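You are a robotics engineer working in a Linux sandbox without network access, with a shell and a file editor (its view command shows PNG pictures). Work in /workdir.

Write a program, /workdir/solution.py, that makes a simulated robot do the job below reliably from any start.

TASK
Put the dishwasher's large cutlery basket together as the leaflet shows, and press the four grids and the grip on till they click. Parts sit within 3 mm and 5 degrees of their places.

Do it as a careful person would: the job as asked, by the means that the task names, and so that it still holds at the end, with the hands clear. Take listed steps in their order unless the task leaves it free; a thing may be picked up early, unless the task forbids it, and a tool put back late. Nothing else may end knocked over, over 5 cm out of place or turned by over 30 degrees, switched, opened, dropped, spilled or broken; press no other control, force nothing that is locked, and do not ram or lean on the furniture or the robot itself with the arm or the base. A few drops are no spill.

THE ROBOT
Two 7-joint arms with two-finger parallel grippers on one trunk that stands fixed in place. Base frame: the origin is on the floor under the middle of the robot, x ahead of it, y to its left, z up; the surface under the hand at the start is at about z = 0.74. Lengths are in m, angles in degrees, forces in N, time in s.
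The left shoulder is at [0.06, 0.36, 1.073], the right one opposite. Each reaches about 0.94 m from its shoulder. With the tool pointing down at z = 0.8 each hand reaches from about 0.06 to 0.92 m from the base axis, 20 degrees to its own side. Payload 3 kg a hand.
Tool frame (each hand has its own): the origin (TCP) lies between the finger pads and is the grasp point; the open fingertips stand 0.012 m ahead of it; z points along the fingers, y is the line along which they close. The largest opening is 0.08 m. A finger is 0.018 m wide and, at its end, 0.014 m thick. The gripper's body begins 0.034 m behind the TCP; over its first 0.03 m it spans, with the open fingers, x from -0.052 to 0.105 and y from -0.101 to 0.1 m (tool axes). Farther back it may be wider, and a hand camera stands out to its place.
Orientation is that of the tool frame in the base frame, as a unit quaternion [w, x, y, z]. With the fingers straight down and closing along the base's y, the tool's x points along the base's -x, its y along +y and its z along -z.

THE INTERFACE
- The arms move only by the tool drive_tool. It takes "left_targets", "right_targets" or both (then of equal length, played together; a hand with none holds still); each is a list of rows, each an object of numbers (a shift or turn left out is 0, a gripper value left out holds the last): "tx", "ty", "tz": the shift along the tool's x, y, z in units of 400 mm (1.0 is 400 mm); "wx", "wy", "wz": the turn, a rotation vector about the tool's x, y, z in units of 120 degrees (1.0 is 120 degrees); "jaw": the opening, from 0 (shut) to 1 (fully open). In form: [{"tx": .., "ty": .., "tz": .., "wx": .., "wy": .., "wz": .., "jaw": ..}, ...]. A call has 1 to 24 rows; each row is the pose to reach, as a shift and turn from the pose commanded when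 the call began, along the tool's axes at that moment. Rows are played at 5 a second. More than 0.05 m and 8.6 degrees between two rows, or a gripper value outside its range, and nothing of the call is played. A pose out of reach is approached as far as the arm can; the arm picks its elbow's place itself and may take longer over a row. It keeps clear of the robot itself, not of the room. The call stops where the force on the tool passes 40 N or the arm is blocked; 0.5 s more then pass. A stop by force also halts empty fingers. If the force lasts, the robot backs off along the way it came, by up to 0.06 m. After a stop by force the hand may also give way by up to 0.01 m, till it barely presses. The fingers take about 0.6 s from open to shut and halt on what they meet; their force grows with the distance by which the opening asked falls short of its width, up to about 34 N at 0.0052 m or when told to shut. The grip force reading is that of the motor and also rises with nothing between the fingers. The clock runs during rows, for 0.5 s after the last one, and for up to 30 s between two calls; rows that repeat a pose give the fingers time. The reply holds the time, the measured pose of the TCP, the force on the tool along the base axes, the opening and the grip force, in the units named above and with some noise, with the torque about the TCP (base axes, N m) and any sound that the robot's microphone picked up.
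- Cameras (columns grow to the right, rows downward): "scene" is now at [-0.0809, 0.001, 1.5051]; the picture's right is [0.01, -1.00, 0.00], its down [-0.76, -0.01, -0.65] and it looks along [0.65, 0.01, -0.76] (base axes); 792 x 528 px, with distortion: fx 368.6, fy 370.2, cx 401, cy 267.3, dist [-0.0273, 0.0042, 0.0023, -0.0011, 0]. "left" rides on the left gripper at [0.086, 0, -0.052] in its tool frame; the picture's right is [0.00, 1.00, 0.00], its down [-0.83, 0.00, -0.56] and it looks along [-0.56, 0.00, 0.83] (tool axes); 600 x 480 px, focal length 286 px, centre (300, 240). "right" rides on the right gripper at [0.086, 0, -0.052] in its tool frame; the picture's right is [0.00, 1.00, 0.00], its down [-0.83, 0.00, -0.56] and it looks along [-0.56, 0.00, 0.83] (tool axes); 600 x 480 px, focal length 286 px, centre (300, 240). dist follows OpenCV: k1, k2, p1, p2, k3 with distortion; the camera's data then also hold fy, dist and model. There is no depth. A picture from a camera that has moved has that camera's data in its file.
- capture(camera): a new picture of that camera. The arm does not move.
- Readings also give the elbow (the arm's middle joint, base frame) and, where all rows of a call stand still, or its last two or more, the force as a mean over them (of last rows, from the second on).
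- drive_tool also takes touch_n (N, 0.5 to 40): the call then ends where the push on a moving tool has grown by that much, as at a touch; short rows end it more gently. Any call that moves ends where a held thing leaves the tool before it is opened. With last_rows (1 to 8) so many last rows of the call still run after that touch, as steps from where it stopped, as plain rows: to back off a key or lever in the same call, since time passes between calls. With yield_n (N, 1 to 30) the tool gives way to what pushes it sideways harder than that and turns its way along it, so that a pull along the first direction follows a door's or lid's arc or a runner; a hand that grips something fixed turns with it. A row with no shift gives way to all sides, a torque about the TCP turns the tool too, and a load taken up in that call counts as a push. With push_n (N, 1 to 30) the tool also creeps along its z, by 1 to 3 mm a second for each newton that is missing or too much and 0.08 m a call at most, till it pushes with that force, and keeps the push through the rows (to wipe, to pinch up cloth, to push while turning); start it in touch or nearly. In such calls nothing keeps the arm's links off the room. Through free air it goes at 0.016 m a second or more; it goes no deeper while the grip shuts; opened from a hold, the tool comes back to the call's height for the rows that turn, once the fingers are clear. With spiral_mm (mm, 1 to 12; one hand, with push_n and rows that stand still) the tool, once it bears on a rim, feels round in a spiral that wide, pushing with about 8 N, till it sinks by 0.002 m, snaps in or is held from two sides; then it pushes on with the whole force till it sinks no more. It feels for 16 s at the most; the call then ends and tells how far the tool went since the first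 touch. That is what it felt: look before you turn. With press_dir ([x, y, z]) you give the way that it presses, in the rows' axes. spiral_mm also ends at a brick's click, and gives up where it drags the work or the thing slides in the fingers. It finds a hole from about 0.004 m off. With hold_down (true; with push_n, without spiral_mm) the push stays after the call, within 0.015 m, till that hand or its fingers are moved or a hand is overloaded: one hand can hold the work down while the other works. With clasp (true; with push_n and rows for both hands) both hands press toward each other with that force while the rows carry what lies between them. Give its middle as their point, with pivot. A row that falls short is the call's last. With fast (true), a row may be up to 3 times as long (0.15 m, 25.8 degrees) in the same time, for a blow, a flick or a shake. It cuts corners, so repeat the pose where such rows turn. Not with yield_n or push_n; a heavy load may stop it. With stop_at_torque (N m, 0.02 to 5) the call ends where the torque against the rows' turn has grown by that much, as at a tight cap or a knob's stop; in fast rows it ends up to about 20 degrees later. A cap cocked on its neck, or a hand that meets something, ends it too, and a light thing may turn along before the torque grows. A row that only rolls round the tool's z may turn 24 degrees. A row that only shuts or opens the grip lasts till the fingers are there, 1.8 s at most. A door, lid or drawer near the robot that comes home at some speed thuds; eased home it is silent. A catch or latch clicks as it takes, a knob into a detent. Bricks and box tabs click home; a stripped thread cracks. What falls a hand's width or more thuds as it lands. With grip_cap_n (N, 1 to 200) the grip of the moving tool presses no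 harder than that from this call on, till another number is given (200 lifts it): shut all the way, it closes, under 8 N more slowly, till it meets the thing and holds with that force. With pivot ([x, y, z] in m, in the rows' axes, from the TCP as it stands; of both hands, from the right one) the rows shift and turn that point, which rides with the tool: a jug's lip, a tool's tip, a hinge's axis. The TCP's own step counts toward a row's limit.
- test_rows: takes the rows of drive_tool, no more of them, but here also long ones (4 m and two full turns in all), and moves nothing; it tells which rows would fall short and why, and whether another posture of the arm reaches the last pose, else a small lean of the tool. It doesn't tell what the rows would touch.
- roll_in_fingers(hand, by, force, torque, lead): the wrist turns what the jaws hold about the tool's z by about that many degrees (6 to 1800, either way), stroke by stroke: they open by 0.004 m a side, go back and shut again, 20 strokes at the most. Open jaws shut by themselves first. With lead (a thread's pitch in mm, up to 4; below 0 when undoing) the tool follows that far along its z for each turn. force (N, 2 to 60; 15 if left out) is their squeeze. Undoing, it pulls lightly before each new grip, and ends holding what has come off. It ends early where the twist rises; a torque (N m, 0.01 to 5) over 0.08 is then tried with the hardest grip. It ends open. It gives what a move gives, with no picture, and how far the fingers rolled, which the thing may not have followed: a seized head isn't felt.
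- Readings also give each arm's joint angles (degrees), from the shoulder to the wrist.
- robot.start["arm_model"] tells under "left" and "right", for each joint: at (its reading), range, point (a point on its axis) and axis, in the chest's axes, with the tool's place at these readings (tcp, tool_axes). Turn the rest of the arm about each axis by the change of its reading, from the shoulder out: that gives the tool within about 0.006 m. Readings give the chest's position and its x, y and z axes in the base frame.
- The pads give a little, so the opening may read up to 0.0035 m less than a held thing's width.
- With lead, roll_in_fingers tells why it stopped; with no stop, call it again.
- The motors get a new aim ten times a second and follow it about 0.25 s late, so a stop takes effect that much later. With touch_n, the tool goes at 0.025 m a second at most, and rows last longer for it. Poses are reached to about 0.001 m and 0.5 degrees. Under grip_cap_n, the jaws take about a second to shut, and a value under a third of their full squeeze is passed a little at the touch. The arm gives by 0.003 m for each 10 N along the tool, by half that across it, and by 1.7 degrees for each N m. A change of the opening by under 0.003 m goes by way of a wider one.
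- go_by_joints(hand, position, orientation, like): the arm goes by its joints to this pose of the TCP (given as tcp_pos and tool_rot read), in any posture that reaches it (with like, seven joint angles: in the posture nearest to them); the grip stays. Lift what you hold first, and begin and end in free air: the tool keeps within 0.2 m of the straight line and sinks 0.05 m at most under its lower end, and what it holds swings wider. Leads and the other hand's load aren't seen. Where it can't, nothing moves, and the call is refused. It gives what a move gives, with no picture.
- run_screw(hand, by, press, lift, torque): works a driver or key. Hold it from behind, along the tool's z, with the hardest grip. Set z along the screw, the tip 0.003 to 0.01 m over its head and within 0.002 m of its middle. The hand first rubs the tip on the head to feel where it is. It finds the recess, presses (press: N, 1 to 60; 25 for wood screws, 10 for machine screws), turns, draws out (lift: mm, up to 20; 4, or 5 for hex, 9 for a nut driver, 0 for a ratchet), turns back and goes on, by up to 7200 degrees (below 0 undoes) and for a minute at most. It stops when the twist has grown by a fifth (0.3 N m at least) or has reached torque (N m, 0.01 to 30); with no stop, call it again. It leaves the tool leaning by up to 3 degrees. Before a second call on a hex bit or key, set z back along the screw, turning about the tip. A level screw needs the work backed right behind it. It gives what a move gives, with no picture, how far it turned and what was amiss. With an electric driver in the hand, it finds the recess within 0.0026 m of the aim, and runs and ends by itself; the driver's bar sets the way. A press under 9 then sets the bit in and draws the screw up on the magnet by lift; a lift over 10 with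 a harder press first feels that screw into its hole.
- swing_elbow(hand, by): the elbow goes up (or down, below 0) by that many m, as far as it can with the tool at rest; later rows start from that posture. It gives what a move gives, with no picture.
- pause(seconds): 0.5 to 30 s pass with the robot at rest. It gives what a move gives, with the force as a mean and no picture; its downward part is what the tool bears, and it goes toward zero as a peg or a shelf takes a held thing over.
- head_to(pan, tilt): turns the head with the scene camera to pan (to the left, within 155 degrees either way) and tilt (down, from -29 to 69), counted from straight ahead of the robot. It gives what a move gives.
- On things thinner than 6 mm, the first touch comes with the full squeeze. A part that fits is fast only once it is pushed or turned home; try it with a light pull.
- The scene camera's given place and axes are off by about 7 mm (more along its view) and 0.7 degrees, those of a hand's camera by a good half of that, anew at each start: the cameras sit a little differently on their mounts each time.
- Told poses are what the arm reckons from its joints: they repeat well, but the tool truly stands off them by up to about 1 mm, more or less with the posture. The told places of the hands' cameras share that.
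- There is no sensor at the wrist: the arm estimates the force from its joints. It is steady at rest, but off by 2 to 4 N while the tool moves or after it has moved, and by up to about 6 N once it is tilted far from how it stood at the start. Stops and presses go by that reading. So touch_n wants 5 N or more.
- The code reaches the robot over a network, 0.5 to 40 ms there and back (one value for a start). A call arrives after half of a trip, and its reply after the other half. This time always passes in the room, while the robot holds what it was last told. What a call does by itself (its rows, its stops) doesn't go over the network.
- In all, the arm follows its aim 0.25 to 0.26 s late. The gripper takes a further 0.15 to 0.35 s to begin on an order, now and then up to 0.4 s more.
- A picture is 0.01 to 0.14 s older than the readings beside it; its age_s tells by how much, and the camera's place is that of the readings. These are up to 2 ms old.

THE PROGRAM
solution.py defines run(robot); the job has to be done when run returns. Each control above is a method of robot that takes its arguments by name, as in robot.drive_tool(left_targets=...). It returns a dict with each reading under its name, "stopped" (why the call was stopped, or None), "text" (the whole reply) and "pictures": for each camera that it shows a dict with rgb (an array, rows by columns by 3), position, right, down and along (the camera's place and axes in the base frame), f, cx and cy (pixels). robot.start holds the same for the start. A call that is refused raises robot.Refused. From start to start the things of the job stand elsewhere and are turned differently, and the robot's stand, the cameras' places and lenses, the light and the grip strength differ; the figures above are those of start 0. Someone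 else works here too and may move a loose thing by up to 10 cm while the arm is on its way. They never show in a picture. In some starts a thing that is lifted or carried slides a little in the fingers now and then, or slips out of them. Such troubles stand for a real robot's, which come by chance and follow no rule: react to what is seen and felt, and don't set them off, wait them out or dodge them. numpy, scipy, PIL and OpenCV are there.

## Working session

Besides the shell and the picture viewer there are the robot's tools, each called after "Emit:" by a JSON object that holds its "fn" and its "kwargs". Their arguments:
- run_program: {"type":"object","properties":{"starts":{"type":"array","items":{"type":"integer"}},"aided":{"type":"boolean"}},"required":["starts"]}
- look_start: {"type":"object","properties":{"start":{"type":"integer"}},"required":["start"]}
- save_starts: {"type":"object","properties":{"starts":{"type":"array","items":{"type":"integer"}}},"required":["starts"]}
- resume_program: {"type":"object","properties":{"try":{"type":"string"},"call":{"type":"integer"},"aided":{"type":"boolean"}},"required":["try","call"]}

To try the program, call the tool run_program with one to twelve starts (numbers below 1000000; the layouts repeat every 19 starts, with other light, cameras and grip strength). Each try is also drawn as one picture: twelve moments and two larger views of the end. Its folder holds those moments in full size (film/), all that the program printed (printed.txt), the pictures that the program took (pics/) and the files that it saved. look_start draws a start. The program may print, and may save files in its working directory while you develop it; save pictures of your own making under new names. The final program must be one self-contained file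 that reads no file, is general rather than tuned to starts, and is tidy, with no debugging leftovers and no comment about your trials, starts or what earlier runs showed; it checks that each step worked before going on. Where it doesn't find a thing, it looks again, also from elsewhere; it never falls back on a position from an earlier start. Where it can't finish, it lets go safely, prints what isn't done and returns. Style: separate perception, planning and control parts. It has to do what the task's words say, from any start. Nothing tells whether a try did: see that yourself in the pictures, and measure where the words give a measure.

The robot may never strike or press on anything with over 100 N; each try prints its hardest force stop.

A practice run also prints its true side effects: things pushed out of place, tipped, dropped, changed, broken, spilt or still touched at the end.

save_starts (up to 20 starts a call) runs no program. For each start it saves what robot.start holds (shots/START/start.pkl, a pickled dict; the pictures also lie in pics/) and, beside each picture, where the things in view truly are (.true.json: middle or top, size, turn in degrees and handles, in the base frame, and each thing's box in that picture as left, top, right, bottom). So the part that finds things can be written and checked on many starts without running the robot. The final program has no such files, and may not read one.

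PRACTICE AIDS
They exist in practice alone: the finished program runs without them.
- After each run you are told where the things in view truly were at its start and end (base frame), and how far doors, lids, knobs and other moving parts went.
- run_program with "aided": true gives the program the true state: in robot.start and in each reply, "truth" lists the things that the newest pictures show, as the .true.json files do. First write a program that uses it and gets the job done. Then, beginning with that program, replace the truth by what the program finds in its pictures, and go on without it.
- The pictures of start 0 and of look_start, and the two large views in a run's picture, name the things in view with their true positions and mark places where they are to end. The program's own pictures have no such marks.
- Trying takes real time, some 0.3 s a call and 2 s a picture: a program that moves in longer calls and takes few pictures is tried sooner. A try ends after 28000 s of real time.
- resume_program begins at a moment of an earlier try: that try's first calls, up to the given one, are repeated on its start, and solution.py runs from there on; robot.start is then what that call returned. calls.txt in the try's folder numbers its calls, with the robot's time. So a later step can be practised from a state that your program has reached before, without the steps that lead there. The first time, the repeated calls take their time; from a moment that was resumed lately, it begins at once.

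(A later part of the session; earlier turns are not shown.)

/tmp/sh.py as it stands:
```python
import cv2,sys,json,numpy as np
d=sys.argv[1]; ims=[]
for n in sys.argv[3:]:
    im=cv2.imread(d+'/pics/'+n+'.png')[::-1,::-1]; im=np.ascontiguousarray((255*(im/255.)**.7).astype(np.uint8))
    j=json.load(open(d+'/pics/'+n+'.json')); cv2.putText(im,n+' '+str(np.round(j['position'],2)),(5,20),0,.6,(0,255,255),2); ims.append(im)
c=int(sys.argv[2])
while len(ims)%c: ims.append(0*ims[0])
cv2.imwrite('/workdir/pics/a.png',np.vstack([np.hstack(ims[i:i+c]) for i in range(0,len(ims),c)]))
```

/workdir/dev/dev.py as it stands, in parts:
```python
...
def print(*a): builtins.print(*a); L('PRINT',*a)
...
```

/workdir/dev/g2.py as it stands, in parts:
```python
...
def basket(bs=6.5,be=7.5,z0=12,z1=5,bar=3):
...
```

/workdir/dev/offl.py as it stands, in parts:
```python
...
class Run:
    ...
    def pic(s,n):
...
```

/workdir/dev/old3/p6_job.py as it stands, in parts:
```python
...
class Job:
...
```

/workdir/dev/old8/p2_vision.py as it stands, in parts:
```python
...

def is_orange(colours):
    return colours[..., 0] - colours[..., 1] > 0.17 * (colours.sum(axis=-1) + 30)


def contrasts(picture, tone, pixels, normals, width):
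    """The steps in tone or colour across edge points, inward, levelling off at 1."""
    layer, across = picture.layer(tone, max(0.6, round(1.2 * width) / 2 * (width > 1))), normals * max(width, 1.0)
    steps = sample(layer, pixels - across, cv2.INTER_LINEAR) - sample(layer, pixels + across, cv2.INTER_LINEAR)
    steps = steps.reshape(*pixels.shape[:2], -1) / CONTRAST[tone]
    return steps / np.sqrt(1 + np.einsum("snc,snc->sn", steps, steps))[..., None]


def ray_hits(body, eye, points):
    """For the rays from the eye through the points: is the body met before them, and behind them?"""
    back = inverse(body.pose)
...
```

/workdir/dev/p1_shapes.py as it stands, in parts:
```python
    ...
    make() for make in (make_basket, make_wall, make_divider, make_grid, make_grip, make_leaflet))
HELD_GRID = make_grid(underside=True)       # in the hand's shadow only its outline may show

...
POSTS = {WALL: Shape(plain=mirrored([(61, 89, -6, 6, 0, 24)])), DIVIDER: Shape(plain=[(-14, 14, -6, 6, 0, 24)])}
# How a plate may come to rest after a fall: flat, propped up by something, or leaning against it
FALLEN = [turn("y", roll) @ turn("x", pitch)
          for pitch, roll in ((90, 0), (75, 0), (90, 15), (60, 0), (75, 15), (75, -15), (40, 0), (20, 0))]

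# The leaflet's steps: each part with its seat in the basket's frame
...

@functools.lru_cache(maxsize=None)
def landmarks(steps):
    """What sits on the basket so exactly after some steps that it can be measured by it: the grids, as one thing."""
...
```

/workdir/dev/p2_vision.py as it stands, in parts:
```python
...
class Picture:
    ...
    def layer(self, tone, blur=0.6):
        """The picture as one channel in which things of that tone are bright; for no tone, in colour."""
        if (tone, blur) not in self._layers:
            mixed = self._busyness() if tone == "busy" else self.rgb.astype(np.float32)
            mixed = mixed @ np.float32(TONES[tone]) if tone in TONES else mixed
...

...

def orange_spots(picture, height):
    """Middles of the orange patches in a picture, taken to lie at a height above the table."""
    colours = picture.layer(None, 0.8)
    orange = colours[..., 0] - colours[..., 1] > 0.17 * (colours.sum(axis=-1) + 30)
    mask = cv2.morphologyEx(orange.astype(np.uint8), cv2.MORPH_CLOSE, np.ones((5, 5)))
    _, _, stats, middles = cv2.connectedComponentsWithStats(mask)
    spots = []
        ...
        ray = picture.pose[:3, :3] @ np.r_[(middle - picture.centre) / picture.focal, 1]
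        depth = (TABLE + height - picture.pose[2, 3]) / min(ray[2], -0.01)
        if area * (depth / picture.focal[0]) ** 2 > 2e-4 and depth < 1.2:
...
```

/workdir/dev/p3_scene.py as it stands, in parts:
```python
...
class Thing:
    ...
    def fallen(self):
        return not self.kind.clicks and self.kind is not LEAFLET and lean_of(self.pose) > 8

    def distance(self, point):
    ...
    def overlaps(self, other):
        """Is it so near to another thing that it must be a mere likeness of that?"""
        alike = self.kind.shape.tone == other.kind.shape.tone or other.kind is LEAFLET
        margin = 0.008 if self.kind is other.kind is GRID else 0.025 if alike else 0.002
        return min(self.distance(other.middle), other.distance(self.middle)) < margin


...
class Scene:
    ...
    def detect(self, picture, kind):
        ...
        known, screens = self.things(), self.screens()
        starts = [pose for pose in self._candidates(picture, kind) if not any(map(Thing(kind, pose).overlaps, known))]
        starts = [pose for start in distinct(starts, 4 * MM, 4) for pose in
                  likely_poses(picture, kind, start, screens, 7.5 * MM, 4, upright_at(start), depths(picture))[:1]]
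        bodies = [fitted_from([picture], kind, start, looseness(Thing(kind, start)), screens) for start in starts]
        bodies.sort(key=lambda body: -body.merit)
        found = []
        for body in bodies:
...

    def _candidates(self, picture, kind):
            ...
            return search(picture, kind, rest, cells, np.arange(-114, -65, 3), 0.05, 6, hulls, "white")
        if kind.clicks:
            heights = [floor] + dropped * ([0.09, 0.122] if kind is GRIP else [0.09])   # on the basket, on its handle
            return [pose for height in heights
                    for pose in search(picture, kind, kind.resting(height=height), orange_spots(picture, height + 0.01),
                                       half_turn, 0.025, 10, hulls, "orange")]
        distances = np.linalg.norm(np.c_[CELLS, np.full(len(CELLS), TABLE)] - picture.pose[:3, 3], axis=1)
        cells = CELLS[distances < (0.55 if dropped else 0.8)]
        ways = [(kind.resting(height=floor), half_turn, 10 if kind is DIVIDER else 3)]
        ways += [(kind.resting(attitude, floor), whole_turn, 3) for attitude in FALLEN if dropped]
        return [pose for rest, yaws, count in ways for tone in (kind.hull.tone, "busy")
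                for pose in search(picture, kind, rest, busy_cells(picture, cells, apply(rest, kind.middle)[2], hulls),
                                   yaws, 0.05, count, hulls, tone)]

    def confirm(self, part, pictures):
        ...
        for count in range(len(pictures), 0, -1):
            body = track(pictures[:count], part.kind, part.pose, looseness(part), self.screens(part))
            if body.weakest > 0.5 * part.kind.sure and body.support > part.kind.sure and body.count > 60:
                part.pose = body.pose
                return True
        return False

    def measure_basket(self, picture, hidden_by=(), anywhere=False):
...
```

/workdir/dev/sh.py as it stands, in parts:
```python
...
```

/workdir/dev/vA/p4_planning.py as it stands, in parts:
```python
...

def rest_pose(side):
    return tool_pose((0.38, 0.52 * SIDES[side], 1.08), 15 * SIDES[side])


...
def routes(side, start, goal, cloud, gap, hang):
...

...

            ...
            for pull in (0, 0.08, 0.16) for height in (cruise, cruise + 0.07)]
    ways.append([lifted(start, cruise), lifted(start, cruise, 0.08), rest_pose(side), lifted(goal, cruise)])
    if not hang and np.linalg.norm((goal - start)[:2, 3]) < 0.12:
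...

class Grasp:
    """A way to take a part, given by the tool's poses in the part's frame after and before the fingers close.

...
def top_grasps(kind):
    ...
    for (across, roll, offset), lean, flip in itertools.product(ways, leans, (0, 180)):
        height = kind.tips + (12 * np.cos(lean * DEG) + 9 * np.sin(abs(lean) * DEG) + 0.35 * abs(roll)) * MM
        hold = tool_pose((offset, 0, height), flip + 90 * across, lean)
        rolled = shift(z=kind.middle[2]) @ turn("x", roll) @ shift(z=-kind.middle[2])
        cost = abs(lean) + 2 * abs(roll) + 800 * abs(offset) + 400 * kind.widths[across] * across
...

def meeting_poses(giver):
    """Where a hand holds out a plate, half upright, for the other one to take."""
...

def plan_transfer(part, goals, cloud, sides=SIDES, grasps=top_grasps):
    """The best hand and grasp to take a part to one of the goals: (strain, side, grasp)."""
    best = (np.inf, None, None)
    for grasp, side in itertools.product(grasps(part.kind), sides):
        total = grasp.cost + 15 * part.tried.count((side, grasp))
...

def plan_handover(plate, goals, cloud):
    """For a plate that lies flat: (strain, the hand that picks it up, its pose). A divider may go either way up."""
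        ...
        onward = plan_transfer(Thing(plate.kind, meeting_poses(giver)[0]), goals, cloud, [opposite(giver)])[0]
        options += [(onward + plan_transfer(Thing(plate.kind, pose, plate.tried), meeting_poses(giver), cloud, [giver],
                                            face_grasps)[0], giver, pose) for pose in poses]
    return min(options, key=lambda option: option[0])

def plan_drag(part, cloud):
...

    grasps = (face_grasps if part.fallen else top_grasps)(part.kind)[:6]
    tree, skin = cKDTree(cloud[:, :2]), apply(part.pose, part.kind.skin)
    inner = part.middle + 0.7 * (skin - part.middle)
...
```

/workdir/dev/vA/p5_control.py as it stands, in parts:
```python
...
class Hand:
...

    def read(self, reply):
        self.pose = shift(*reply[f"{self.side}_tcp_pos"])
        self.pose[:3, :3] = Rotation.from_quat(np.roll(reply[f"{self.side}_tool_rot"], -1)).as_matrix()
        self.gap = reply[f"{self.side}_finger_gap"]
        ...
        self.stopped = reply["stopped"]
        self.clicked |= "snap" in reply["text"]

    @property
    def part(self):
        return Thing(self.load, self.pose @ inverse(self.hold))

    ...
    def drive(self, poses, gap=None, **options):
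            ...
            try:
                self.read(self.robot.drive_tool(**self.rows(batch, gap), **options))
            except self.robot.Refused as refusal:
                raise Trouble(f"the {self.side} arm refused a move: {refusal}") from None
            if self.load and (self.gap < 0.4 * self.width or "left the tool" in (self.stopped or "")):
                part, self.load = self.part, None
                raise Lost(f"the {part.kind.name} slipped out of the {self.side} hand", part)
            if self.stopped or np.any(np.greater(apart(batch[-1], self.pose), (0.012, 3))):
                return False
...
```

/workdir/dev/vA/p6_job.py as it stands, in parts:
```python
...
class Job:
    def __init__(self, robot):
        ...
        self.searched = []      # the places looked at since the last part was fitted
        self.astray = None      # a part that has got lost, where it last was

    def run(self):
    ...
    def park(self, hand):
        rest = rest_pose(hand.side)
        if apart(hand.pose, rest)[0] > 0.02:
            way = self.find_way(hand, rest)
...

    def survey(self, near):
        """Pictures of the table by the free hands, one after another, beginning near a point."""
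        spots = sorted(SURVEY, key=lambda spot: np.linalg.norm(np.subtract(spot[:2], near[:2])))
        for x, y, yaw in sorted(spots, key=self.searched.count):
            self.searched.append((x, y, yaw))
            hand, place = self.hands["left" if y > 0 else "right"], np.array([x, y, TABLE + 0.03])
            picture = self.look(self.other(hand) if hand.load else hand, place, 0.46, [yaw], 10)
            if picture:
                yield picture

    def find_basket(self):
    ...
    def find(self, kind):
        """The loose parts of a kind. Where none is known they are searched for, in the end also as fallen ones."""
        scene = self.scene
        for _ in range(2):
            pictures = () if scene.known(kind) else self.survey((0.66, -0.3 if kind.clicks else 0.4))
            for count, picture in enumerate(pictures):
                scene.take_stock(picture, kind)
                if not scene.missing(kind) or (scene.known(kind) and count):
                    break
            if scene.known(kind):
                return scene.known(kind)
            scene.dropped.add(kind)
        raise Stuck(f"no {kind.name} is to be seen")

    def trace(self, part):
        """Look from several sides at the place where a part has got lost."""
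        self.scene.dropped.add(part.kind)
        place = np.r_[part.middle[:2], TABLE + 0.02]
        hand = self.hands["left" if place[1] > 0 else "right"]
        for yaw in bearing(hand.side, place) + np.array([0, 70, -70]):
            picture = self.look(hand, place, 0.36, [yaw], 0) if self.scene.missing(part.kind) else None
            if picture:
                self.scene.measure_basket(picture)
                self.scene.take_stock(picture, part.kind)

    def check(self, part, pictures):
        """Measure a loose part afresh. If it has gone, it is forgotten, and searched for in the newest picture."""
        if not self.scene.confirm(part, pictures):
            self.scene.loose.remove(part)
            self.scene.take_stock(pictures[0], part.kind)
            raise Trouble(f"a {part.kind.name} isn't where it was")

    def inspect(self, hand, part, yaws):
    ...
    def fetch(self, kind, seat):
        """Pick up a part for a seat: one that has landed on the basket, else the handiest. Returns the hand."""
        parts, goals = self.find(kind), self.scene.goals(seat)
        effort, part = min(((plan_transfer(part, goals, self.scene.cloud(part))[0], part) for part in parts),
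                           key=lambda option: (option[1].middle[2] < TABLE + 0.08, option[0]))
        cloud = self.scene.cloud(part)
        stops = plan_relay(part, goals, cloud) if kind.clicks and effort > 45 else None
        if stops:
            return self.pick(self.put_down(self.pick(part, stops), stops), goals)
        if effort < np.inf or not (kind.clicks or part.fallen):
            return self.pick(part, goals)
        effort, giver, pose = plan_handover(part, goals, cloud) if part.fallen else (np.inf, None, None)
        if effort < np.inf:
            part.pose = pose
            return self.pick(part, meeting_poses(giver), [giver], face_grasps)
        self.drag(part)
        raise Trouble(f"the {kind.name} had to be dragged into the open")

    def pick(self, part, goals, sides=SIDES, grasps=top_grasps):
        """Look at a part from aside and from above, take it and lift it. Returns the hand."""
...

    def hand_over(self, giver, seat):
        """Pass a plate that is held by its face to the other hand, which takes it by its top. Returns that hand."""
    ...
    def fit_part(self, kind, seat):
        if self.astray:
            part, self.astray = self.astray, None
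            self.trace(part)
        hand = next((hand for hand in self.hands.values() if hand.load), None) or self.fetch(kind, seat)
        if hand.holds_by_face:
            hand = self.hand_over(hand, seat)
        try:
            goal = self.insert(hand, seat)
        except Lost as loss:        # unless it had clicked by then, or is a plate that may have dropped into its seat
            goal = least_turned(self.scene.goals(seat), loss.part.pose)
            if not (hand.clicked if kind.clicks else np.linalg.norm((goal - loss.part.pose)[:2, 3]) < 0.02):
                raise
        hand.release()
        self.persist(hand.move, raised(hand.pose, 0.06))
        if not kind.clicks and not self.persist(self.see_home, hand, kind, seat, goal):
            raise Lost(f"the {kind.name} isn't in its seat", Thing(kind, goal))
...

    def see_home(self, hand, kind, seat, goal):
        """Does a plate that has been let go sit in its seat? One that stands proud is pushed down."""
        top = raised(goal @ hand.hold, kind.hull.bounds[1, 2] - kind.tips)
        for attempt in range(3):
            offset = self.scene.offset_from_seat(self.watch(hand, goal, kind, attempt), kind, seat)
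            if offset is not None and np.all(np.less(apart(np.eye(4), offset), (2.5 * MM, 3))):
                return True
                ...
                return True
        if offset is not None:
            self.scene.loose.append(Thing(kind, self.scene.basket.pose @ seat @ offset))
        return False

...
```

```bash
cd /workdir/dev; mkdir -p old10; cp p*.py old10/; cat sub.py; cat > ed1.py <<'E'
from sub import sub
# ---- shapes
sub('p1_shapes.py','''# How a plate may come to rest after a fall: flat, propped up by something, or leaning against it
FALLEN = [turn("y", roll) @ turn("x", pitch)
          for pitch, roll in ((90, 0), (75, 0), (90, 15), (60, 0), (75, 15), (75, -15), (40, 0), (20, 0))]
''','''# How a part may come to rest after a fall: flat, propped up by something, leaning against it, or on its back
FALLEN_PLATE = [turn("y", roll) @ turn("x", pitch)
                for pitch, roll in ((90, 0), (75, 0), (90, 15), (60, 0), (75, 15), (75, -15), (40, 0), (20, 0))]
FALLEN = {WALL: FALLEN_PLATE,
          DIVIDER: FALLEN_PLATE + [turn("x", lean) @ turn("y", 90) for lean in (15, 35, 55)],
          GRID: [turn(axis, roll) for axis in "xy" for roll in (25, 65, 110, 152)],
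          GRIP: [turn("x", 90)]}
''')
sub('p1_shapes.py','''HELD_GRID = make_grid(underside=True)       # in the hand's shadow only its outline may show''',
'''WHOLE_GRID = make_grid(underside=True)      # for one that lies on its back, or shows only its outline in the shade''')
sub('p3_scene.py','HELD_GRID','WHOLE_GRID')
# ---- vision
sub('p2_vision.py','''        if (tone, blur) not in self._layers:
            mixed = self._busyness() if tone == "busy" else self.rgb.astype(np.float32)''','''        if (tone, blur) not in self._layers:
            mixed = self._busyness() if tone == "busy" else self.rgb.astype(np.float32)''')
sub('p2_vision.py','''def orange_spots(picture, height):
    """Middles of the orange patches in a picture, taken to lie at a height above the table."""
    colours = picture.layer(None, 0.8)
    orange = colours[..., 0] - colours[..., 1] > 0.17 * (colours.sum(axis=-1) + 30)
    mask = cv2.morphologyEx(orange.astype(np.uint8), cv2.MORPH_CLOSE, np.ones((5, 5)))
''','''def is_orange(colours):
    return colours[..., 0] - colours[..., 1] > 0.17 * (colours.sum(axis=-1) + 30)


def colours_at(picture, points):
    """The colours that a picture has at those of some points that lie in it."""
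    pixels, inside = picture.project(points)
    return sample(picture.layer(None), pixels[None], cv2.INTER_LINEAR)[0, inside]


def orange_spots(picture, height):
    """Middles of the orange patches in a picture, taken to lie at a height above the table."""
    mask = cv2.morphologyEx(is_orange(picture.layer(None, 0.8)).astype(np.uint8), cv2.MORPH_CLOSE, np.ones((5, 5)))
''')
open('p2_vision.py','a').write('''

def slot_shows(pictures, pose):
    """Does a grip's underside show its slot, a dark line along its middle? 1 if so, -1 if not, 0 if it isn't seen."""
    def redness(picture, across):
        line = np.linspace((-0.024, across, 0), (0.024, across, 0), 17)
        return np.median(colours_at(picture, apply(pose, line))[:, 0])

    def facing(picture):
        eye = apply(inverse(pose), picture.pose[:3, 3])
        return -eye[2] / np.linalg.norm(eye) * picture.project([pose[:3, 3]])[1][0]

    picture = max(pictures, key=facing)
    if facing(picture) < 0.35:
        return 0
    rims = min(redness(picture, across) for across in (-4.8 * MM, 4.8 * MM))
    darkest = min(redness(picture, across) for across in (-1.5 * MM, 0, 1.5 * MM))
    return 1 if darkest < 0.8 * rims else -1
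''')
# ---- scene
sub('p3_scene.py','''        return not self.kind.clicks and self.kind is not LEAFLET and lean_of(self.pose) > 8
''','''        return self.kind in FALLEN and lean_of(self.pose) > (45 if self.kind.clicks else 8)

    @property
    def model(self):
        """The kind whose edges are looked for."""
        return WHOLE_GRID if self.kind is GRID and self.fallen else self.kind

    def off_colour(self, picture):
        """Is it not an orange thing, and yet orange in a picture?"""
        orange = is_orange(colours_at(picture, apply(self.pose, self.kind.skin)))
        return not self.kind.clicks and orange.sum() > 0.3 * len(orange)
''')
sub('p3_scene.py','''        starts = [pose for pose in self._candidates(picture, kind) if not any(map(Thing(kind, pose).overlaps, known))]
        starts = [pose for start in distinct(starts, 4 * MM, 4) for pose in
                  likely_poses(picture, kind, start, screens, 7.5 * MM, 4, upright_at(start), depths(picture))[:1]]
        bodies = [fitted_from([picture], kind, start, looseness(Thing(kind, start)), screens) for start in starts]
        bodies.sort(key=lambda body: -body.merit)
''','''        guesses = [Thing(kind, pose) for pose in distinct(self._candidates(picture, kind), 4 * MM, 4)]
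        bodies = [fitted_from([picture], guess.model, start, looseness(guess), screens) for guess in guesses
                  if not guess.off_colour(picture) and not any(map(guess.overlaps, known))
                  for start in likely_poses(picture, guess.model, guess.pose, screens, 7.5 * MM, 4,
                                            upright_at(guess.pose), depths(picture))[:1]]
        bodies.sort(key=lambda body: -body.merit)
''')
sub('p3_scene.py','''        if kind.clicks:
            heights = [floor] + dropped * ([0.09, 0.122] if kind is GRIP else [0.09])   # on the basket, on its handle
            return [pose for height in heights
                    for pose in search(picture, kind, kind.resting(height=height), orange_spots(picture, height + 0.01),
                                       half_turn, 0.025, 10, hulls, "orange")]
        distances = np.linalg.norm(np.c_[CELLS, np.full(len(CELLS), TABLE)] - picture.pose[:3, 3], axis=1)
        cells = CELLS[distances < (0.55 if dropped else 0.8)]
        ways = [(kind.resting(height=floor), half_turn, 10 if kind is DIVIDER else 3)]
        ways += [(kind.resting(attitude, floor), whole_turn, 3) for attitude in FALLEN if dropped]
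        return [pose for rest, yaws, count in ways for tone in (kind.hull.tone, "busy")
                for pose in search(picture, kind, rest, busy_cells(picture, cells, apply(rest, kind.middle)[2], hulls),
                                   yaws, 0.05, count, hulls, tone)]
''','''        ways = [(np.eye(4), floor, half_turn, 3 if kind in (WALL, BASKET) else 10)]
        if dropped:
            ways += [(attitude, floor, whole_turn, 3) for attitude in FALLEN[kind]]
            ways += [(attitude, height, whole_turn, 3) for attitude, height in ON_BASKET[kind]]
        distances = np.linalg.norm(np.c_[CELLS, np.full(len(CELLS), TABLE)] - picture.pose[:3, 3], axis=1)
        cells, poses = CELLS[distances < (0.55 if dropped else 0.8)], []
        for attitude, height, yaws, count in ways:
            rest = kind.resting(attitude, height)
            level = apply(rest, kind.middle)[2]
            spots = orange_spots(picture, level) if kind.clicks else busy_cells(picture, cells, level, hulls)
            spots = [spot for spot in spots if height == floor or self.basket.distance((*spot, TABLE)) < 0.04]
            for tone in ["orange"] if kind.clicks else [kind.hull.tone, "busy"]:
                poses += search(picture, kind, rest, spots, yaws, 0.025 if kind.clicks else 0.05, count, hulls, tone)
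        return poses
''')
sub('p2_vision.py','''def orange_spots(picture, height):
    """Middles of the orange patches in a picture, taken to lie at a height above the table."""''','''def orange_spots(picture, height):
    """Middles of the orange patches in a picture, taken to lie at a height."""''')
sub('p2_vision.py','(TABLE + height - picture.pose[2, 3])','(height - picture.pose[2, 3])')
sub('p1_shapes.py','''          GRIP: [turn("x", 90)]}
''','''          GRIP: [turn("x", 90)]}
# How it may come to rest on the basket's rim or handle, and how high above the table
ON_BASKET = {WALL: [(turn("x", 90), 0.092)],
             DIVIDER: [(turn("x", pitch), 0.092) for pitch in (90, 65)],
             GRID: [(turn("x", roll), 0.086) for roll in (0, 180)],
             GRIP: [(np.eye(4), 0.092), (np.eye(4), 0.122)]}
''')
sub('p3_scene.py','''            body = track(pictures[:count], part.kind, part.pose, looseness(part), self.screens(part))
            if body.weakest > 0.5 * part.kind.sure and body.support > part.kind.sure and body.count > 60:
                part.pose = body.pose
                return True
        return False
''','''            body = track(pictures[:count], part.model, part.pose, looseness(part), self.screens(part))
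            if (body.weakest > 0.5 * part.kind.sure and body.support > part.kind.sure and body.count > 60
                    and not Thing(part.kind, body.pose).off_colour(pictures[0])):
                part.pose = body.pose
                return True
        return False

    def find_slot(self, grip, pictures):
        """Settle which way up a grip lies: by its slot, or else by its sides, which differ a little in width."""
        middle = shift(*GRIP.middle)
        poses = [grip.pose @ middle @ turn("x", roll) @ inverse(middle) for roll in (0, 90, 180, 270)]
        bodies = [track(pictures, GRIP, pose, spread(5, (1.5, 6, 6)), self.screens(grip)) for pose in poses]
        grip.pose = max(bodies, key=lambda body: (slot_shows(pictures, body.pose), body.merit)).pose
''')
# ---- planning
sub('p4_planning.py','''def rest_pose(side):
    return tool_pose((0.38, 0.52 * SIDES[side], 1.08), 15 * SIDES[side])
''','''def rest_pose(side, loaded=False):
    """Where a hand waits: out of the other one's way, or well within the table's edges if it holds a part."""
    x, y = (0.5, 0.28) if loaded else (0.38, 0.52)
    return tool_pose((x, y * SIDES[side], 1.08), 15 * SIDES[side])
''')
sub('p4_planning.py','lifted(start, cruise, 0.08), rest_pose(side), lifted','lifted(start, cruise, 0.08), rest_pose(side, hang > 0), lifted')
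sub('p4_planning.py','''class Grasp:
''','''def places_to_look(place, basket):
    """Spots, with the yaw to look from, for a part that fell at a place: there, and at each side of the basket."""
    ahead = bearing("left" if place[1] > 0 else "right", place)
    sides = [basket @ turn("z", yaw) @ shift(x=-0.09 if yaw % 180 else -0.14) for yaw in range(0, 360, 90)]
    sides = sorted(((*side[:2, 3], yaw_of(side)) for side in sides), key=lambda side: math.dist(side[:2], place[:2]))
    there = [(*place[:2], ahead + yaw) for yaw in (0, 70, -70)]
    return there[:1] + sides[:2] + there[1:] + sides[2:]


class Grasp:
'''.replace('math.dist(side[:2], place[:2])','np.hypot(*side[:2] - place[:2])'))
sub('p4_planning.py','''@functools.lru_cache(maxsize=None)
def top_grasps(kind):''','''def over_tips(lean):
    """How high the tool's origin stands above the fingertips' lowest corner."""
    return (12 * np.cos(lean * DEG) + 9 * np.sin(abs(lean) * DEG)) * MM


@functools.lru_cache(maxsize=None)
def top_grasps(kind):''')
sub('p4_planning.py','''        height = kind.tips + (12 * np.cos(lean * DEG) + 9 * np.sin(abs(lean) * DEG) + 0.35 * abs(roll)) * MM
        hold = tool_pose((offset, 0, height), flip + 90 * across, lean)
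''','''        hold = tool_pose((offset, 0, kind.tips + over_tips(lean) + 0.35 * abs(roll) * MM), flip + 90 * across, lean)
''')
sub('p4_planning.py','''def meeting_poses(giver):''','''def attitude_of(part):
    """How a part lies: its turn in a level frame whose x runs along the edge that it has rolled about."""
    rise = np.abs(part.pose[2, :2])
    edge = part.pose[:2, int(part.kind is GRID and rise[0] > rise[1] + 0.1)]
    return turn("z", -np.arctan2(edge[1], edge[0]) / DEG) @ shift(*-part.pose[:3, 3]) @ part.pose


def lying_grasps(part):
    """The ways to take a grid or a grip from above as it lies after a fall: by its ends, and a grip also across."""
    rest = part.kind.resting(attitude_of(part))
    across, along = np.argmax(np.abs(rest[1, :3])), np.argmax(np.abs(rest[0, :3]))
    ways = [(90, along, lean) for lean in (0, 14, -28, -45)]
    ways += [(0, across, lean) for lean in (0, 14, -14, -28, -40) if part.kind is GRIP]
    grasps = []
    for (yaw, axis, lean), flip in itertools.product(ways, (0, 180)):
        height = max(apply(rest, part.kind.middle)[2], TABLE + 4.5 * MM + over_tips(lean))
        hold = inverse(rest) @ tool_pose((0, 0, height), yaw + flip, lean)
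        grasps.append(Grasp(hold, hold, np.ptp(part.kind.hull.bounds[:, axis]), abs(lean) / 4))
    return grasps


def meeting_poses(giver):''')
sub('p4_planning.py','''def plan_transfer(part, goals, cloud, sides=SIDES, grasps=top_grasps):''','''def plan_transfer(part, goals, cloud, sides=SIDES, grasps=None):''')
sub('p4_planning.py','''itertools.product(grasps(part.kind), sides):''','''itertools.product(grasps or top_grasps(part.kind), sides):''')
sub('p4_planning.py','''        options += [(onward + plan_transfer(Thing(plate.kind, pose, plate.tried), meeting_poses(giver), cloud, [giver],
                                            face_grasps)[0], giver, pose) for pose in poses]
''','''        options += [(onward + plan_transfer(Thing(plate.kind, pose, plate.tried), meeting_poses(giver), cloud, [giver],
                                            face_grasps(plate.kind))[0], giver, pose) for pose in poses]
''')
sub('p4_planning.py','''def plan_handover(plate, goals, cloud):''','''def plan_righting(part, cloud):
    """For a grid or a grip that lies rolled over: the poses just above the table at which to let go of it.

    From there it tips toward upright. Where no grasp can turn it so far, it is first taken nearer as it lies.
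    """
    attitude = attitude_of(part)
    back = np.sign(attitude[1, 2]) * (68 if part.kind is GRIP else 80)
    for roll, height in ((back, 0.016), (back, 0.03), (back, 0.042), (0, 0)):
        stops = [place @ turn("z", yaw) @ part.kind.resting(turn("x", roll) @ attitude, height)
                 for place in free_places(cloud)[:4] for yaw in range(0, 360, 30)]
        if plan_transfer(part, stops, cloud, SIDES, lying_grasps(part))[0] < np.inf:
            return stops
    return None


def plan_handover(plate, goals, cloud):''')
sub('p4_planning.py','''    grasps = (face_grasps if part.fallen else top_grasps)(part.kind)[:6]
''','''    fallen = lying_grasps(part) if part.kind.clicks else face_grasps(part.kind)
    grasps = (fallen if part.fallen else top_grasps(part.kind))[:6]
''')
# ---- control
sub('p5_control.py','''                self.read(self.robot.drive_tool(**self.rows(batch, gap), **options))
            except self.robot.Refused as refusal:
                raise Trouble(f"the {self.side} arm refused a move: {refusal}") from None
            if self.load and (self.gap < 0.4 * self.width or "left the tool" in (self.stopped or "")):
                part, self.load = self.part, None
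                raise Lost(f"the {part.kind.name} slipped out of the {self.side} hand", part)
''','''                self.read(self.robot.drive_tool(**self.rows(batch, gap), **options))
            except self.robot.Refused as refusal:
                raise Trouble(f"the {self.side} arm refused a move: {refusal}") from None
''')
sub('p5_control.py','''    def read(self, reply):
''','''    def read(self, reply):
        """Take in the readings after a move, and tell if the load has gone."""
''')
sub('p5_control.py','''        self.clicked |= "snap" in reply["text"]
''','''        self.clicked |= "snap" in reply["text"]
        if self.load and (self.gap < 0.4 * self.width or "left the tool" in (self.stopped or "")):
            part, self.load = self.part, None
            raise Lost(f"the {part.kind.name} slipped out of the {self.side} hand", part)
''')
# ---- job
sub('p6_job.py','''        rest = rest_pose(hand.side)
''','''        rest = rest_pose(hand.side, hand.load is not None)
''')
sub('p6_job.py','''        self.astray = None      # a part that has got lost, where it last was
''','''        self.astray = None      # a part that has just got lost, where it last was
        self.leads = []         # the places to look at for the one that got lost last
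''')
sub('p6_job.py','''    def survey(self, near):
        """Pictures of the table by the free hands, one after another, beginning near a point."""
        spots = sorted(SURVEY, key=lambda spot: np.linalg.norm(np.subtract(spot[:2], near[:2])))
        for x, y, yaw in sorted(spots, key=self.searched.count):
            self.searched.append((x, y, yaw))
            hand, place = self.hands["left" if y > 0 else "right"], np.array([x, y, TABLE + 0.03])
            picture = self.look(self.other(hand) if hand.load else hand, place, 0.46, [yaw], 10)
            if picture:
                yield picture
''','''    def look_at(self, place, distance, yaws, pitch):
        """A picture of a point by the hand on whose side the first of the views lies, if that hand is free."""
        hand = self.hands["left" if place[1] > 0.25 * np.sin(yaws[0] * DEG) else "right"]
        return self.look(self.other(hand) if hand.load else hand, place, distance, yaws, pitch)

    def tour(self, spots, distance, pitch):
        """Pictures of spots on the table, one after another; those that have been looked at come last."""
        for x, y, yaw in sorted(spots, key=self.searched.count):
            self.searched.append((x, y, yaw))
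            picture = self.look_at(np.array([x, y, TABLE + 0.03]), distance, [yaw], pitch)
            if picture:
                yield picture

    def survey(self, near):
        """Pictures of the whole table, beginning near a point."""
        return self.tour(sorted(SURVEY, key=lambda spot: np.linalg.norm(np.subtract(spot[:2], near[:2]))), 0.46, 10)
''')
sub('p6_job.py','''        scene = self.scene
        for _ in range(2):
            pictures = () if scene.known(kind) else self.survey((0.66, -0.3 if kind.clicks else 0.4))
            for count, picture in enumerate(pictures):
                scene.take_stock(picture, kind)
                if not scene.missing(kind) or (scene.known(kind) and count):
                    break
            if scene.known(kind):
                return scene.known(kind)
            scene.dropped.add(kind)
        raise Stuck(f"no {kind.name} is to be seen")

    def trace(self, part):
        """Look from several sides at the place where a part has got lost."""
        self.scene.dropped.add(part.kind)
        place = np.r_[part.middle[:2], TABLE + 0.02]
        hand = self.hands["left" if place[1] > 0 else "right"]
        for yaw in bearing(hand.side, place) + np.array([0, 70, -70]):
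            picture = self.look(hand, place, 0.36, [yaw], 0) if self.scene.missing(part.kind) else None
            if picture:
                self.scene.measure_basket(picture)
                self.scene.take_stock(picture, part.kind)

    def check(self, part, pictures):
        """Measure a loose part afresh. If it has gone, it is forgotten, and searched for in the newest picture."""
        if not self.scene.confirm(part, pictures):
            self.scene.loose.remove(part)
            self.scene.take_stock(pictures[0], part.kind)
            raise Trouble(f"a {part.kind.name} isn't where it was")
''','''        scene, near = self.scene, (0.66, -0.3 if kind.clicks else 0.4)
        if not scene.known(kind) and kind not in scene.dropped:
            for count, picture in enumerate(self.survey(near)):
                scene.take_stock(picture, kind)
                if not scene.missing(kind) or (scene.known(kind) and count):
                    break
        if not scene.known(kind):
            self.hunt(kind, itertools.chain(self.survey(near), self.tour(self.leads, 0.3, 10)))
        if not scene.known(kind):
            raise Stuck(f"no {kind.name} is to be seen")
        return scene.known(kind)

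    def hunt(self, kind, pictures):
        """Search pictures till they show a part that may lie anyhow, and a look from elsewhere bears that out."""
        scene = self.scene
        scene.dropped.add(kind)
        for picture in pictures:
            scene.measure_basket(picture)
            for part in scene.detect(picture, kind)[:2]:
                sight = part.middle - picture.pose[:3, 3]
                second = self.look_at(part.middle, 0.26, np.arctan2(sight[1], sight[0]) / DEG + np.array([45, -45]), 5)
                if second and scene.confirm(part, [second, picture]):
                    scene.loose.append(part)
                    return

    def trace(self, part):
        """Look for a part near the place where it has got lost."""
        self.leads = places_to_look(part.middle, self.scene.basket.pose)
        self.hunt(part.kind, self.tour(self.leads, 0.36, 0))

    def check(self, part, pictures):
        """Measure a loose part afresh. If it has gone, it is forgotten, and searched for in the newest picture."""
        if self.scene.confirm(part, pictures):
            return
        self.scene.loose.remove(part)
        if part.kind in self.scene.dropped:
            raise Lost(f"a {part.kind.name} isn't where it was", part)
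        self.scene.take_stock(pictures[0], part.kind)
        raise Trouble(f"a {part.kind.name} isn't where it was")

    def examine(self, grip):
        """Look at both sides of a grip that has fallen, to learn which way up it lies."""
        pictures = [self.look_at(grip.middle, 0.2, [yaw_of(grip.pose) + side], 10) for side in (90, -90)]
        if any(pictures):
            self.scene.find_slot(grip, [picture for picture in pictures if picture])
''')
sub('p6_job.py','''        parts, goals = self.find(kind), self.scene.goals(seat)
        effort, part''','''        parts, goals = self.find(kind), self.scene.goals(seat)
        if kind is GRIP and kind in self.scene.dropped:
            self.examine(parts[0])
        effort, part''')
sub('p6_job.py','''        cloud = self.scene.cloud(part)
        stops = plan_relay(part, goals, cloud) if kind.clicks and effort > 45 else None
''','''        cloud = self.scene.cloud(part)
        stops = plan_righting(part, cloud) if kind.clicks and part.fallen else None
        if stops:
            part = self.put_down(self.pick(part, stops, SIDES, lying_grasps(part)), stops)
            self.scene.loose.remove(part)
            raise Lost(f"the {kind.name} had to be turned over", part)
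        stops = plan_relay(part, goals, cloud) if kind.clicks and effort > 45 else None
''')
sub('p6_job.py','''plan_handover(part, goals, cloud) if part.fallen else (np.inf, None, None)''','''(np.inf, None, None) if kind.clicks else plan_handover(part, goals, cloud)''')
sub('p6_job.py','[giver], face_grasps)','[giver], face_grasps(kind))')
sub('p6_job.py','def pick(self, part, goals, sides=SIDES, grasps=top_grasps):','def pick(self, part, goals, sides=SIDES, grasps=None):')
sub('p6_job.py','''        try:
            goal = self.insert(hand, seat)
        except Lost as loss:        # unless it had clicked by then, or is a plate that may have dropped into its seat
            goal = least_turned(self.scene.goals(seat), loss.part.pose)
''','''        try:
            goal, slipped = self.insert(hand, seat), False
        except Lost as loss:        # unless it had clicked by then, or is a plate that may have dropped into its seat
            goal, slipped = least_turned(self.scene.goals(seat), loss.part.pose), True
''')
sub('p6_job.py','self.persist(self.see_home, hand, kind, seat, goal):','self.persist(self.see_home, hand, kind, seat, goal, slipped):')
sub('p6_job.py','''    def see_home(self, hand, kind, seat, goal):
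        """Does a plate that has been let go sit in its seat? One that stands proud is pushed down."""
''','''    def see_home(self, hand, kind, seat, goal, slipped):
        """Does a plate sit in its seat? One that stands proud is pushed down, and one that slipped is felt for."""
''')
sub('p6_job.py','''            if offset is not None and np.all(np.less(apart(np.eye(4), offset), (2.5 * MM, 3))):''','''            if not slipped and offset is not None and np.all(np.less(apart(np.eye(4), offset), (2.5 * MM, 3))):''')
sub('p6_job.py','''        if offset is not None:
            self.scene.loose.append(Thing(kind, self.scene.basket.pose @ seat @ offset))
''','''        if offset is not None and height > 0:
            self.scene.loose.append(Thing(kind, self.scene.basket.pose @ seat @ offset))
''')
sub('p6_job.py','''            part, self.astray = self.astray, None
            self.trace(part)
''','''            part, self.astray = self.astray, None
            if self.scene.missing(kind):
                self.trace(part)
''')
E
python3 ed1.py && ./mk.sh dev.py; cp solution_039.py ../solution.py; awk 'length>120{print FILENAME": "FNR}' p*.py
```

```text
def sub(f, a, b, n=1):
    s=open('/workdir/dev/'+f).read()
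    assert s.count(a)==n, (f, s.count(a), a)
    open('/workdir/dev/'+f,'w').write(s.replace(a,b))
```

```bash
cd /workdir/dev; cat > t_d1.py <<'E'
exec(open('/workdir/dev/offl.py').read())
VERB[0]=False
def d(t): return '%s %s yaw %.0f lean %.0f'%(t.kind.name,np.round(t.middle*1000),yaw_of(t.pose),lean_of(t.pose))
def det(S,p,k,n):
    S.dropped.add(k); t=time.time(); r=S.detect(p,k); print(n,'%.0fs'%(time.time()-t),[d(x) for x in r],flush=True); return r
if sys.argv[1]=='a':
    R=Run('039_start134'); S=R.scene(9); S.measure_leaflet([R.pic('009_right')[0]])
    for n in ('321_right','324_right','327_right','330_right','334_right'):
        p=R.pic(n)[0]; r=det(S,p,GRIP,n)
        if r and n[:3]=='321':
            for roll in (0,90,180,270):
                m=shift(*GRIP.middle); print(roll,slot_shows([p],r[0].pose@m@turn('x',roll)@inverse(m)))
    for f in ('022_start1/s350','022_start1/s353','022_start4/s246','022_start9/s237','022_start12/s086'):
        _,S,p,k=snap(f); det(S,p,k,f)
else:
    R=Run('039_start141'); S=R.scene(4); S.measure_leaflet([R.pic('009_right')[0]]); print(d(S.basket))
    for n in ('199_right','207_right','216_left','220_left','224_left'):
        p=R.pic(n)[0]; r=det(S,p,DIVIDER,n)
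E
(python3 t_d1.py a > /tmp/a.txt 2>&1 &) ; python3 t_d1.py b; cat /tmp/a.txt; python3 sh.py /workdir/runs/039_start141 3 216_left 220_left 224_left 228_left 232_left 236_left
```

```text
['014_right', '018_right', '021_right', '025_right'] True [ 0.33 -1.33  8.37  0.23 -0.08  0.03]
['029_left', '035_left', '039_left', '042_left'] True [ 2.59 -2.89  0.2  -0.19 -0.13 -0.46]Traceback (most recent call last):
  File "/workdir/dev/t_d1.py", line 16, in <module>
    R=Run('039_start141'); S=R.scene(4); S.measure_leaflet([R.pic('009_right')[0]]); print(d(S.basket))
                                                            ~~~~~^^^^^^^^^^^^^
  File "<string>", line 25, in pic
FileNotFoundError: [Errno 2] No such file or directory: '/workdir/runs/039_start141/pics/009_right.json'
```

View /workdir/pics/a.png

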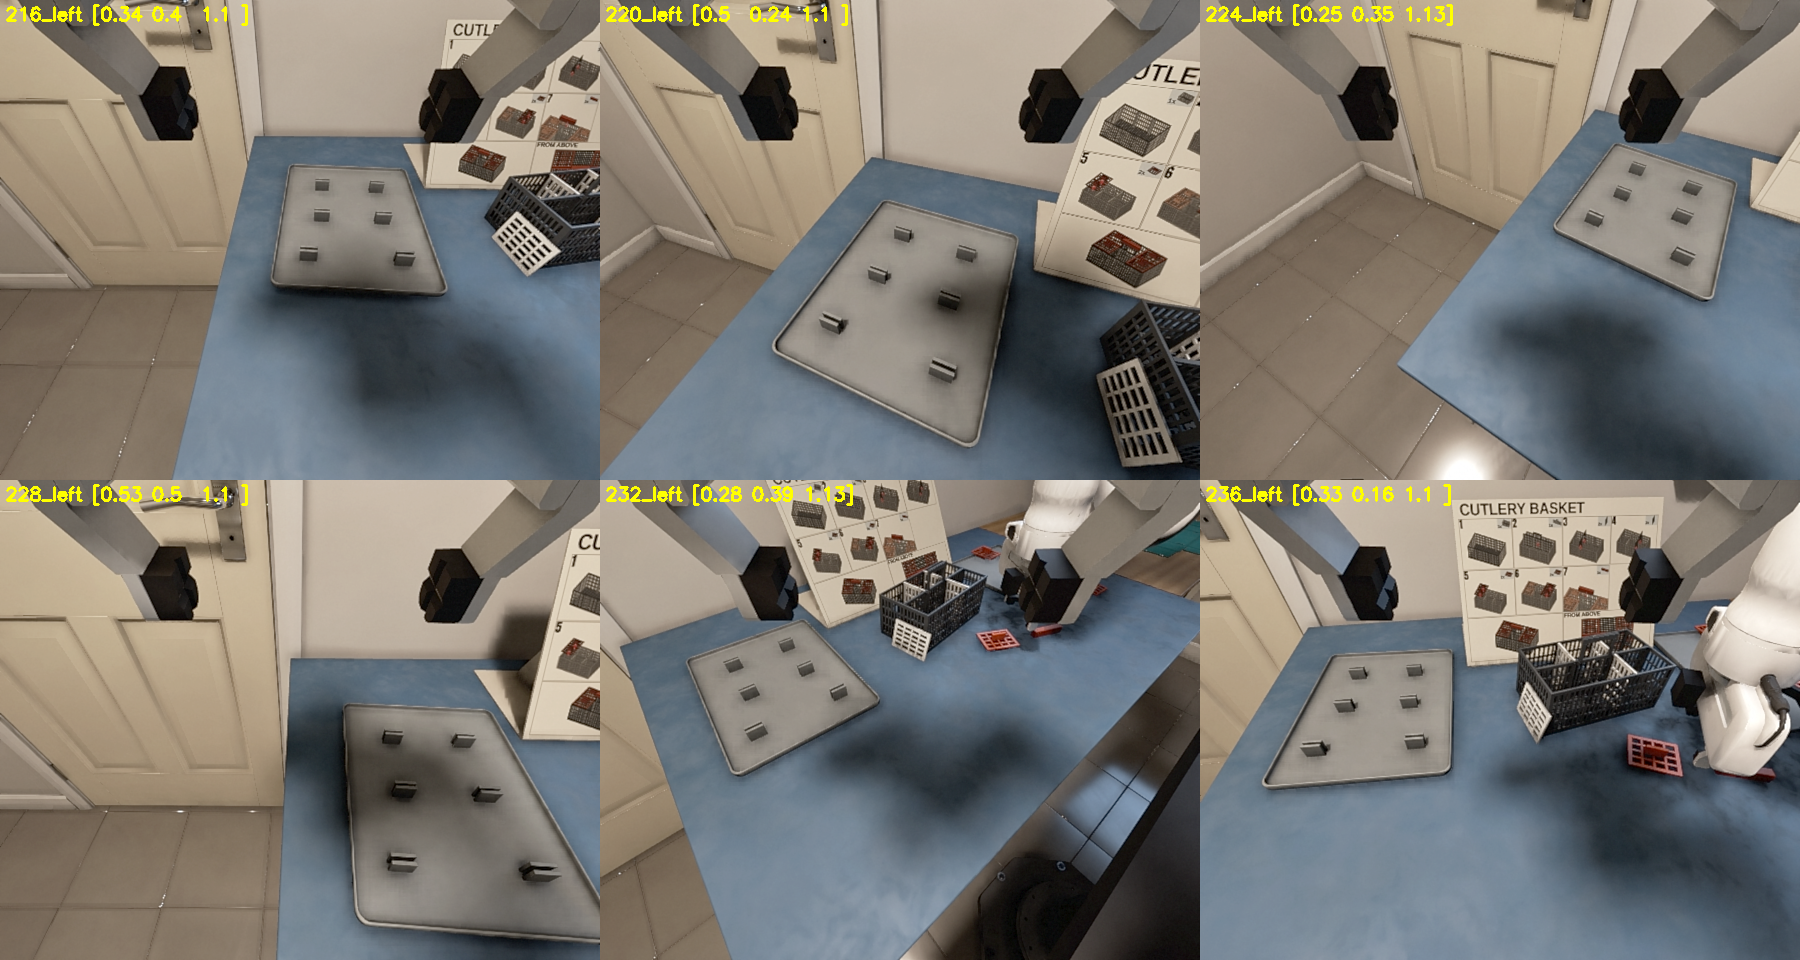

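```bash
cd /workdir/dev; sleep 45; cat /tmp/a.txt; ls /workdir/runs/039_start141/pics | head -12 | tr '\n' ' '; sed -i "s/S=R.scene(4); S.measure_leaflet(\[R.pic('009_right')\[0\]\])/S=R.scene(4); S.measure_leaflet([R.pic('244_right')[0]])/" t_d1.py; python3 t_d1.py b; cat /tmp/a.txt
```

```text
['013_right', '016_right', '020_right', '023_right'] True [ 1.62  2.44  6.22  0.49 -0.03  0.23]
['027_left', '033_left', '037_left', '040_left'] True [ 1.42 -0.95  4.03  0.39 -0.11 -0.06]
      track leaflet [ 0.07 -1.02 -0.1  -0.07  0.   -0.05] 1.00/1.00/132
321_right 1s ['grip [ 912. -246.  746.] yaw 67 lean 90']
0 -1
90 -1
180 0
270 0
324_right 1s []
327_right 1s []
330_right 2s ['grip [ 908. -242.  751.] yaw 73 lean 5']
334_right 2s ['grip [ 911. -247.  749.] yaw -111 lean 90']
022_start1/s350 7s ['grid [ 734. -140.  756.] yaw -56 lean 152']
022_start1/s353 9s ['grid [ 735. -143.  755.] yaw -56 lean 152']
022_start4/s246 10s ['grid [476.  55. 753.] yaw 144 lean 1']
022_start9/s237 6s ['grid [ 799. -271.  757.] yaw 51 lean 11']
000_left.json 000_left.png 000_right.json 000_right.png 000_scene.json 000_scene.png 006_scene.json 006_scene.png 010_right.json 010_right.png 014_right.json 014_right.png basket [701. -67. 786.] yaw 100 lean 0
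199_right 66s []
207_right 76s []
216_left 60s []
220_left 63s ['divider [654.  44. 767.] yaw 100 lean 90']
224_left 22s []
['013_right', '016_right', '020_right', '023_right'] True [ 1.62  2.44  6.22  0.49 -0.03  0.23]
['027_left', '033_left', '037_left', '040_left'] True [ 1.42 -0.95  4.03  0.39 -0.11 -0.06]
      track leaflet [ 0.07 -1.02 -0.1  -0.07  0.   -0.05] 1.00/1.00/132
321_right 1s ['grip [ 912. -246.  746.] yaw 67 lean 90']
0 -1
90 -1
180 0
270 0
324_right 1s []
327_right 1s []
330_right 2s ['grip [ 908. -242.  751.] yaw 73 lean 5']
334_right 2s ['grip [ 911. -247.  749.] yaw -111 lean 90']
022_start1/s350 7s ['grid [ 734. -140.  756.] yaw -56 lean 152']
022_start1/s353 9s ['grid [ 735. -143.  755.] yaw -56 lean 152']
022_start4/s246 10s ['grid [476.  55. 753.] yaw 144 lean 1']
022_start9/s237 6s ['grid [ 799. -271.  757.] yaw 51 lean 11']
022_start12/s086 94s ['divider [858. 266. 768.] yaw 16 lean 93']
```

```bash
cd /workdir/dev; cat > ed2.py <<'E'
from sub import sub
sub('p3_scene.py','''        alike = self.kind.shape.tone == other.kind.shape.tone or other.kind is LEAFLET
''','''        if self.on_basket and other.kind not in (self.kind, LEAFLET):
            return False
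        alike = self.kind.shape.tone == other.kind.shape.tone or other.kind is LEAFLET
''')
sub('p3_scene.py','''    @property
    def model(self):''','''    @property
    def on_basket(self):
        return self.middle[2] > TABLE + 0.085

    @property
    def model(self):''')
sub('p6_job.py','(option[1].middle[2] < TABLE + 0.08, option[0])','(not option[1].on_basket, option[0])')
open('p4_planning.py','a').write('''

def plan_shove(part, scene):
    """For a part that leans on the basket: a hand, and the poses between which it slides the basket away by its rim."""
    basket, cloud = scene.basket, scene.cloud(scene.basket)
    skin = apply(inverse(basket.pose) @ part.pose, part.kind.skin)
    if part.on_basket or not np.any((BASKET.hull.distance(skin) < 6 * MM) & (skin[:, 2] > 0.03)):
        return None
    middle = apply(inverse(basket.pose), part.middle)[:2]
    away = np.clip(middle, *BASKET.hull.bounds[:, :2]) - middle
    away = basket.pose[:2, :2] @ away / max(np.linalg.norm(away), MM)
    others = scene.cloud(basket, part)
    others = others[BASKET.hull.distance(apply(inverse(basket.pose), others * (1, 1, 0) + (0, 0, TABLE))) > 0]
    pinches = [(side, basket.pose @ tool_pose((x, y, 0.092), yaw, pitch)) for side, x, y, yaw, pitch
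               in itertools.product(SIDES, (-0.076, 0.076), (-0.0625, 0.0625), (0, 180), (0, -14, 14))]
    for offset in (shift(*length * away) for length in (0.04, 0.03, 0.02)):
        efforts = [strain(side, tool, 0.1, cloud, fingers(0.023)) + strain(side, offset @ tool, 0.1, others)
                   for side, tool in pinches]
        if min(efforts) < np.inf and BASKET.hull.distance(apply(inverse(offset @ basket.pose), others)).min() > 5 * MM:
            side, tool = pinches[np.argmin(efforts)]
            return side, tool, offset @ tool
    return None
''')
sub('p6_job.py','''        self.drag(part)
        raise Trouble(f"the {kind.name} had to be dragged into the open")
''','''        shove = plan_shove(part, self.scene)
        if shove:
            self.shove(*shove)
            self.scene.loose.remove(part)
            raise Lost(f"the basket had to be slid away from under the {kind.name}", part)
        self.drag(part)
        raise Trouble(f"the {kind.name} had to be dragged into the open")
''')
sub('p6_job.py','''    def hand_over(self, giver, seat):''','''    def shove(self, side, start, end):
        """Take the basket by its rim and slide it a little way."""
        hand = self.hands[side]
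        self.travel(hand, raised(start, LOOK_HEIGHT), 0.023)
        self.make_room(hand, end)
        if hand.lower(start, 0.025, 0, 0.005) < 3 * MM:
            hand.grip(0)
            hand.drive(between(side, hand.pose, end, 0.005), touch_n=10)
            hand.grip(0.023)
            self.scene.basket.pose = shift(*(hand.pose - start)[:2, 3]) @ self.scene.basket.pose
        hand.rise(LOOK_HEIGHT)

    def hand_over(self, giver, seat):''')
E
python3 ed2.py; cat > t_d2.py <<'E'
exec(open('/workdir/dev/offl.py').read())
VERB[0]=False
def d(t): return '%s %s yaw %.0f lean %.0f'%(t.kind.name,np.round(t.middle*1000),yaw_of(t.pose),lean_of(t.pose))
def det(S,p,k,n):
    S.dropped.add(k); t=time.time(); r=S.detect(p,k); print(n,'%.0fs'%(time.time()-t),[d(x) for x in r],flush=True); return r
def tool(s,T): return '%s %s yaw %.0f lean %.0f'%(s,np.round(T[:3,3]*1000),heading(s,T)[0],lean_of(T@DOWN))
def right(S,part):
    t=time.time(); c=S.cloud(part); st=plan_righting(part,c)
    if not st: print('none'); return
    e,side,g=plan_transfer(part,st,c,SIDES,lying_grasps(part)); goal=plan_setting(side,part.kind,g.hold,st,c)[1]
    print('%.1fs'%(time.time()-t),round(e),g.width,tool(side,part.pose@g.hold),'->',tool(side,goal@g.hold),d(Thing(part.kind,goal)))
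    return Thing(part.kind,goal)
if sys.argv[1]=='a':
    R=Run('039_start134'); S=R.scene(9); S.measure_leaflet([R.pic('009_right')[0]])
    r=det(S,R.pic('321_right')[0],GRIP,''); p=right(S,r[0]); p and right(S,p)
    _,S,p,k=snap('022_start1/s353'); r=det(S,p,k,''); right(S,r[0])
    _,S,p,k=snap('022_start12/s086'); r=det(S,p,k,''); print(d(S.basket))
    for x in r: print(plan_handover(x,S.goals(STEPS[1][1]),S.cloud(x))[:2])
else:
    R=Run('039_start141'); S=R.scene(4); S.measure_leaflet([R.pic('244_right')[0]]); print(d(S.basket))
    r=det(S,R.pic('220_left')[0],DIVIDER,''); S.loose+=r; s=plan_shove(r[0],S); print(tool(*s[:2]),tool(s[0],s[2]))
E
(python3 t_d2.py a > /tmp/a.txt 2>&1 &) ; python3 t_d2.py b; sleep 40; cat /tmp/a.txt
```

```text
basket [701. -67. 786.] yaw 100 lean 0
 75s ['divider [654.  44. 767.] yaw 100 lean 90']
left [627.  -3. 832.] yaw -80 lean 14 left [634. -42. 832.] yaw -80 lean 14
 2s ['grip [ 912. -246.  746.] yaw 67 lean 90']
none
 11s ['grid [ 735. -143.  755.] yaw -56 lean 152']
```

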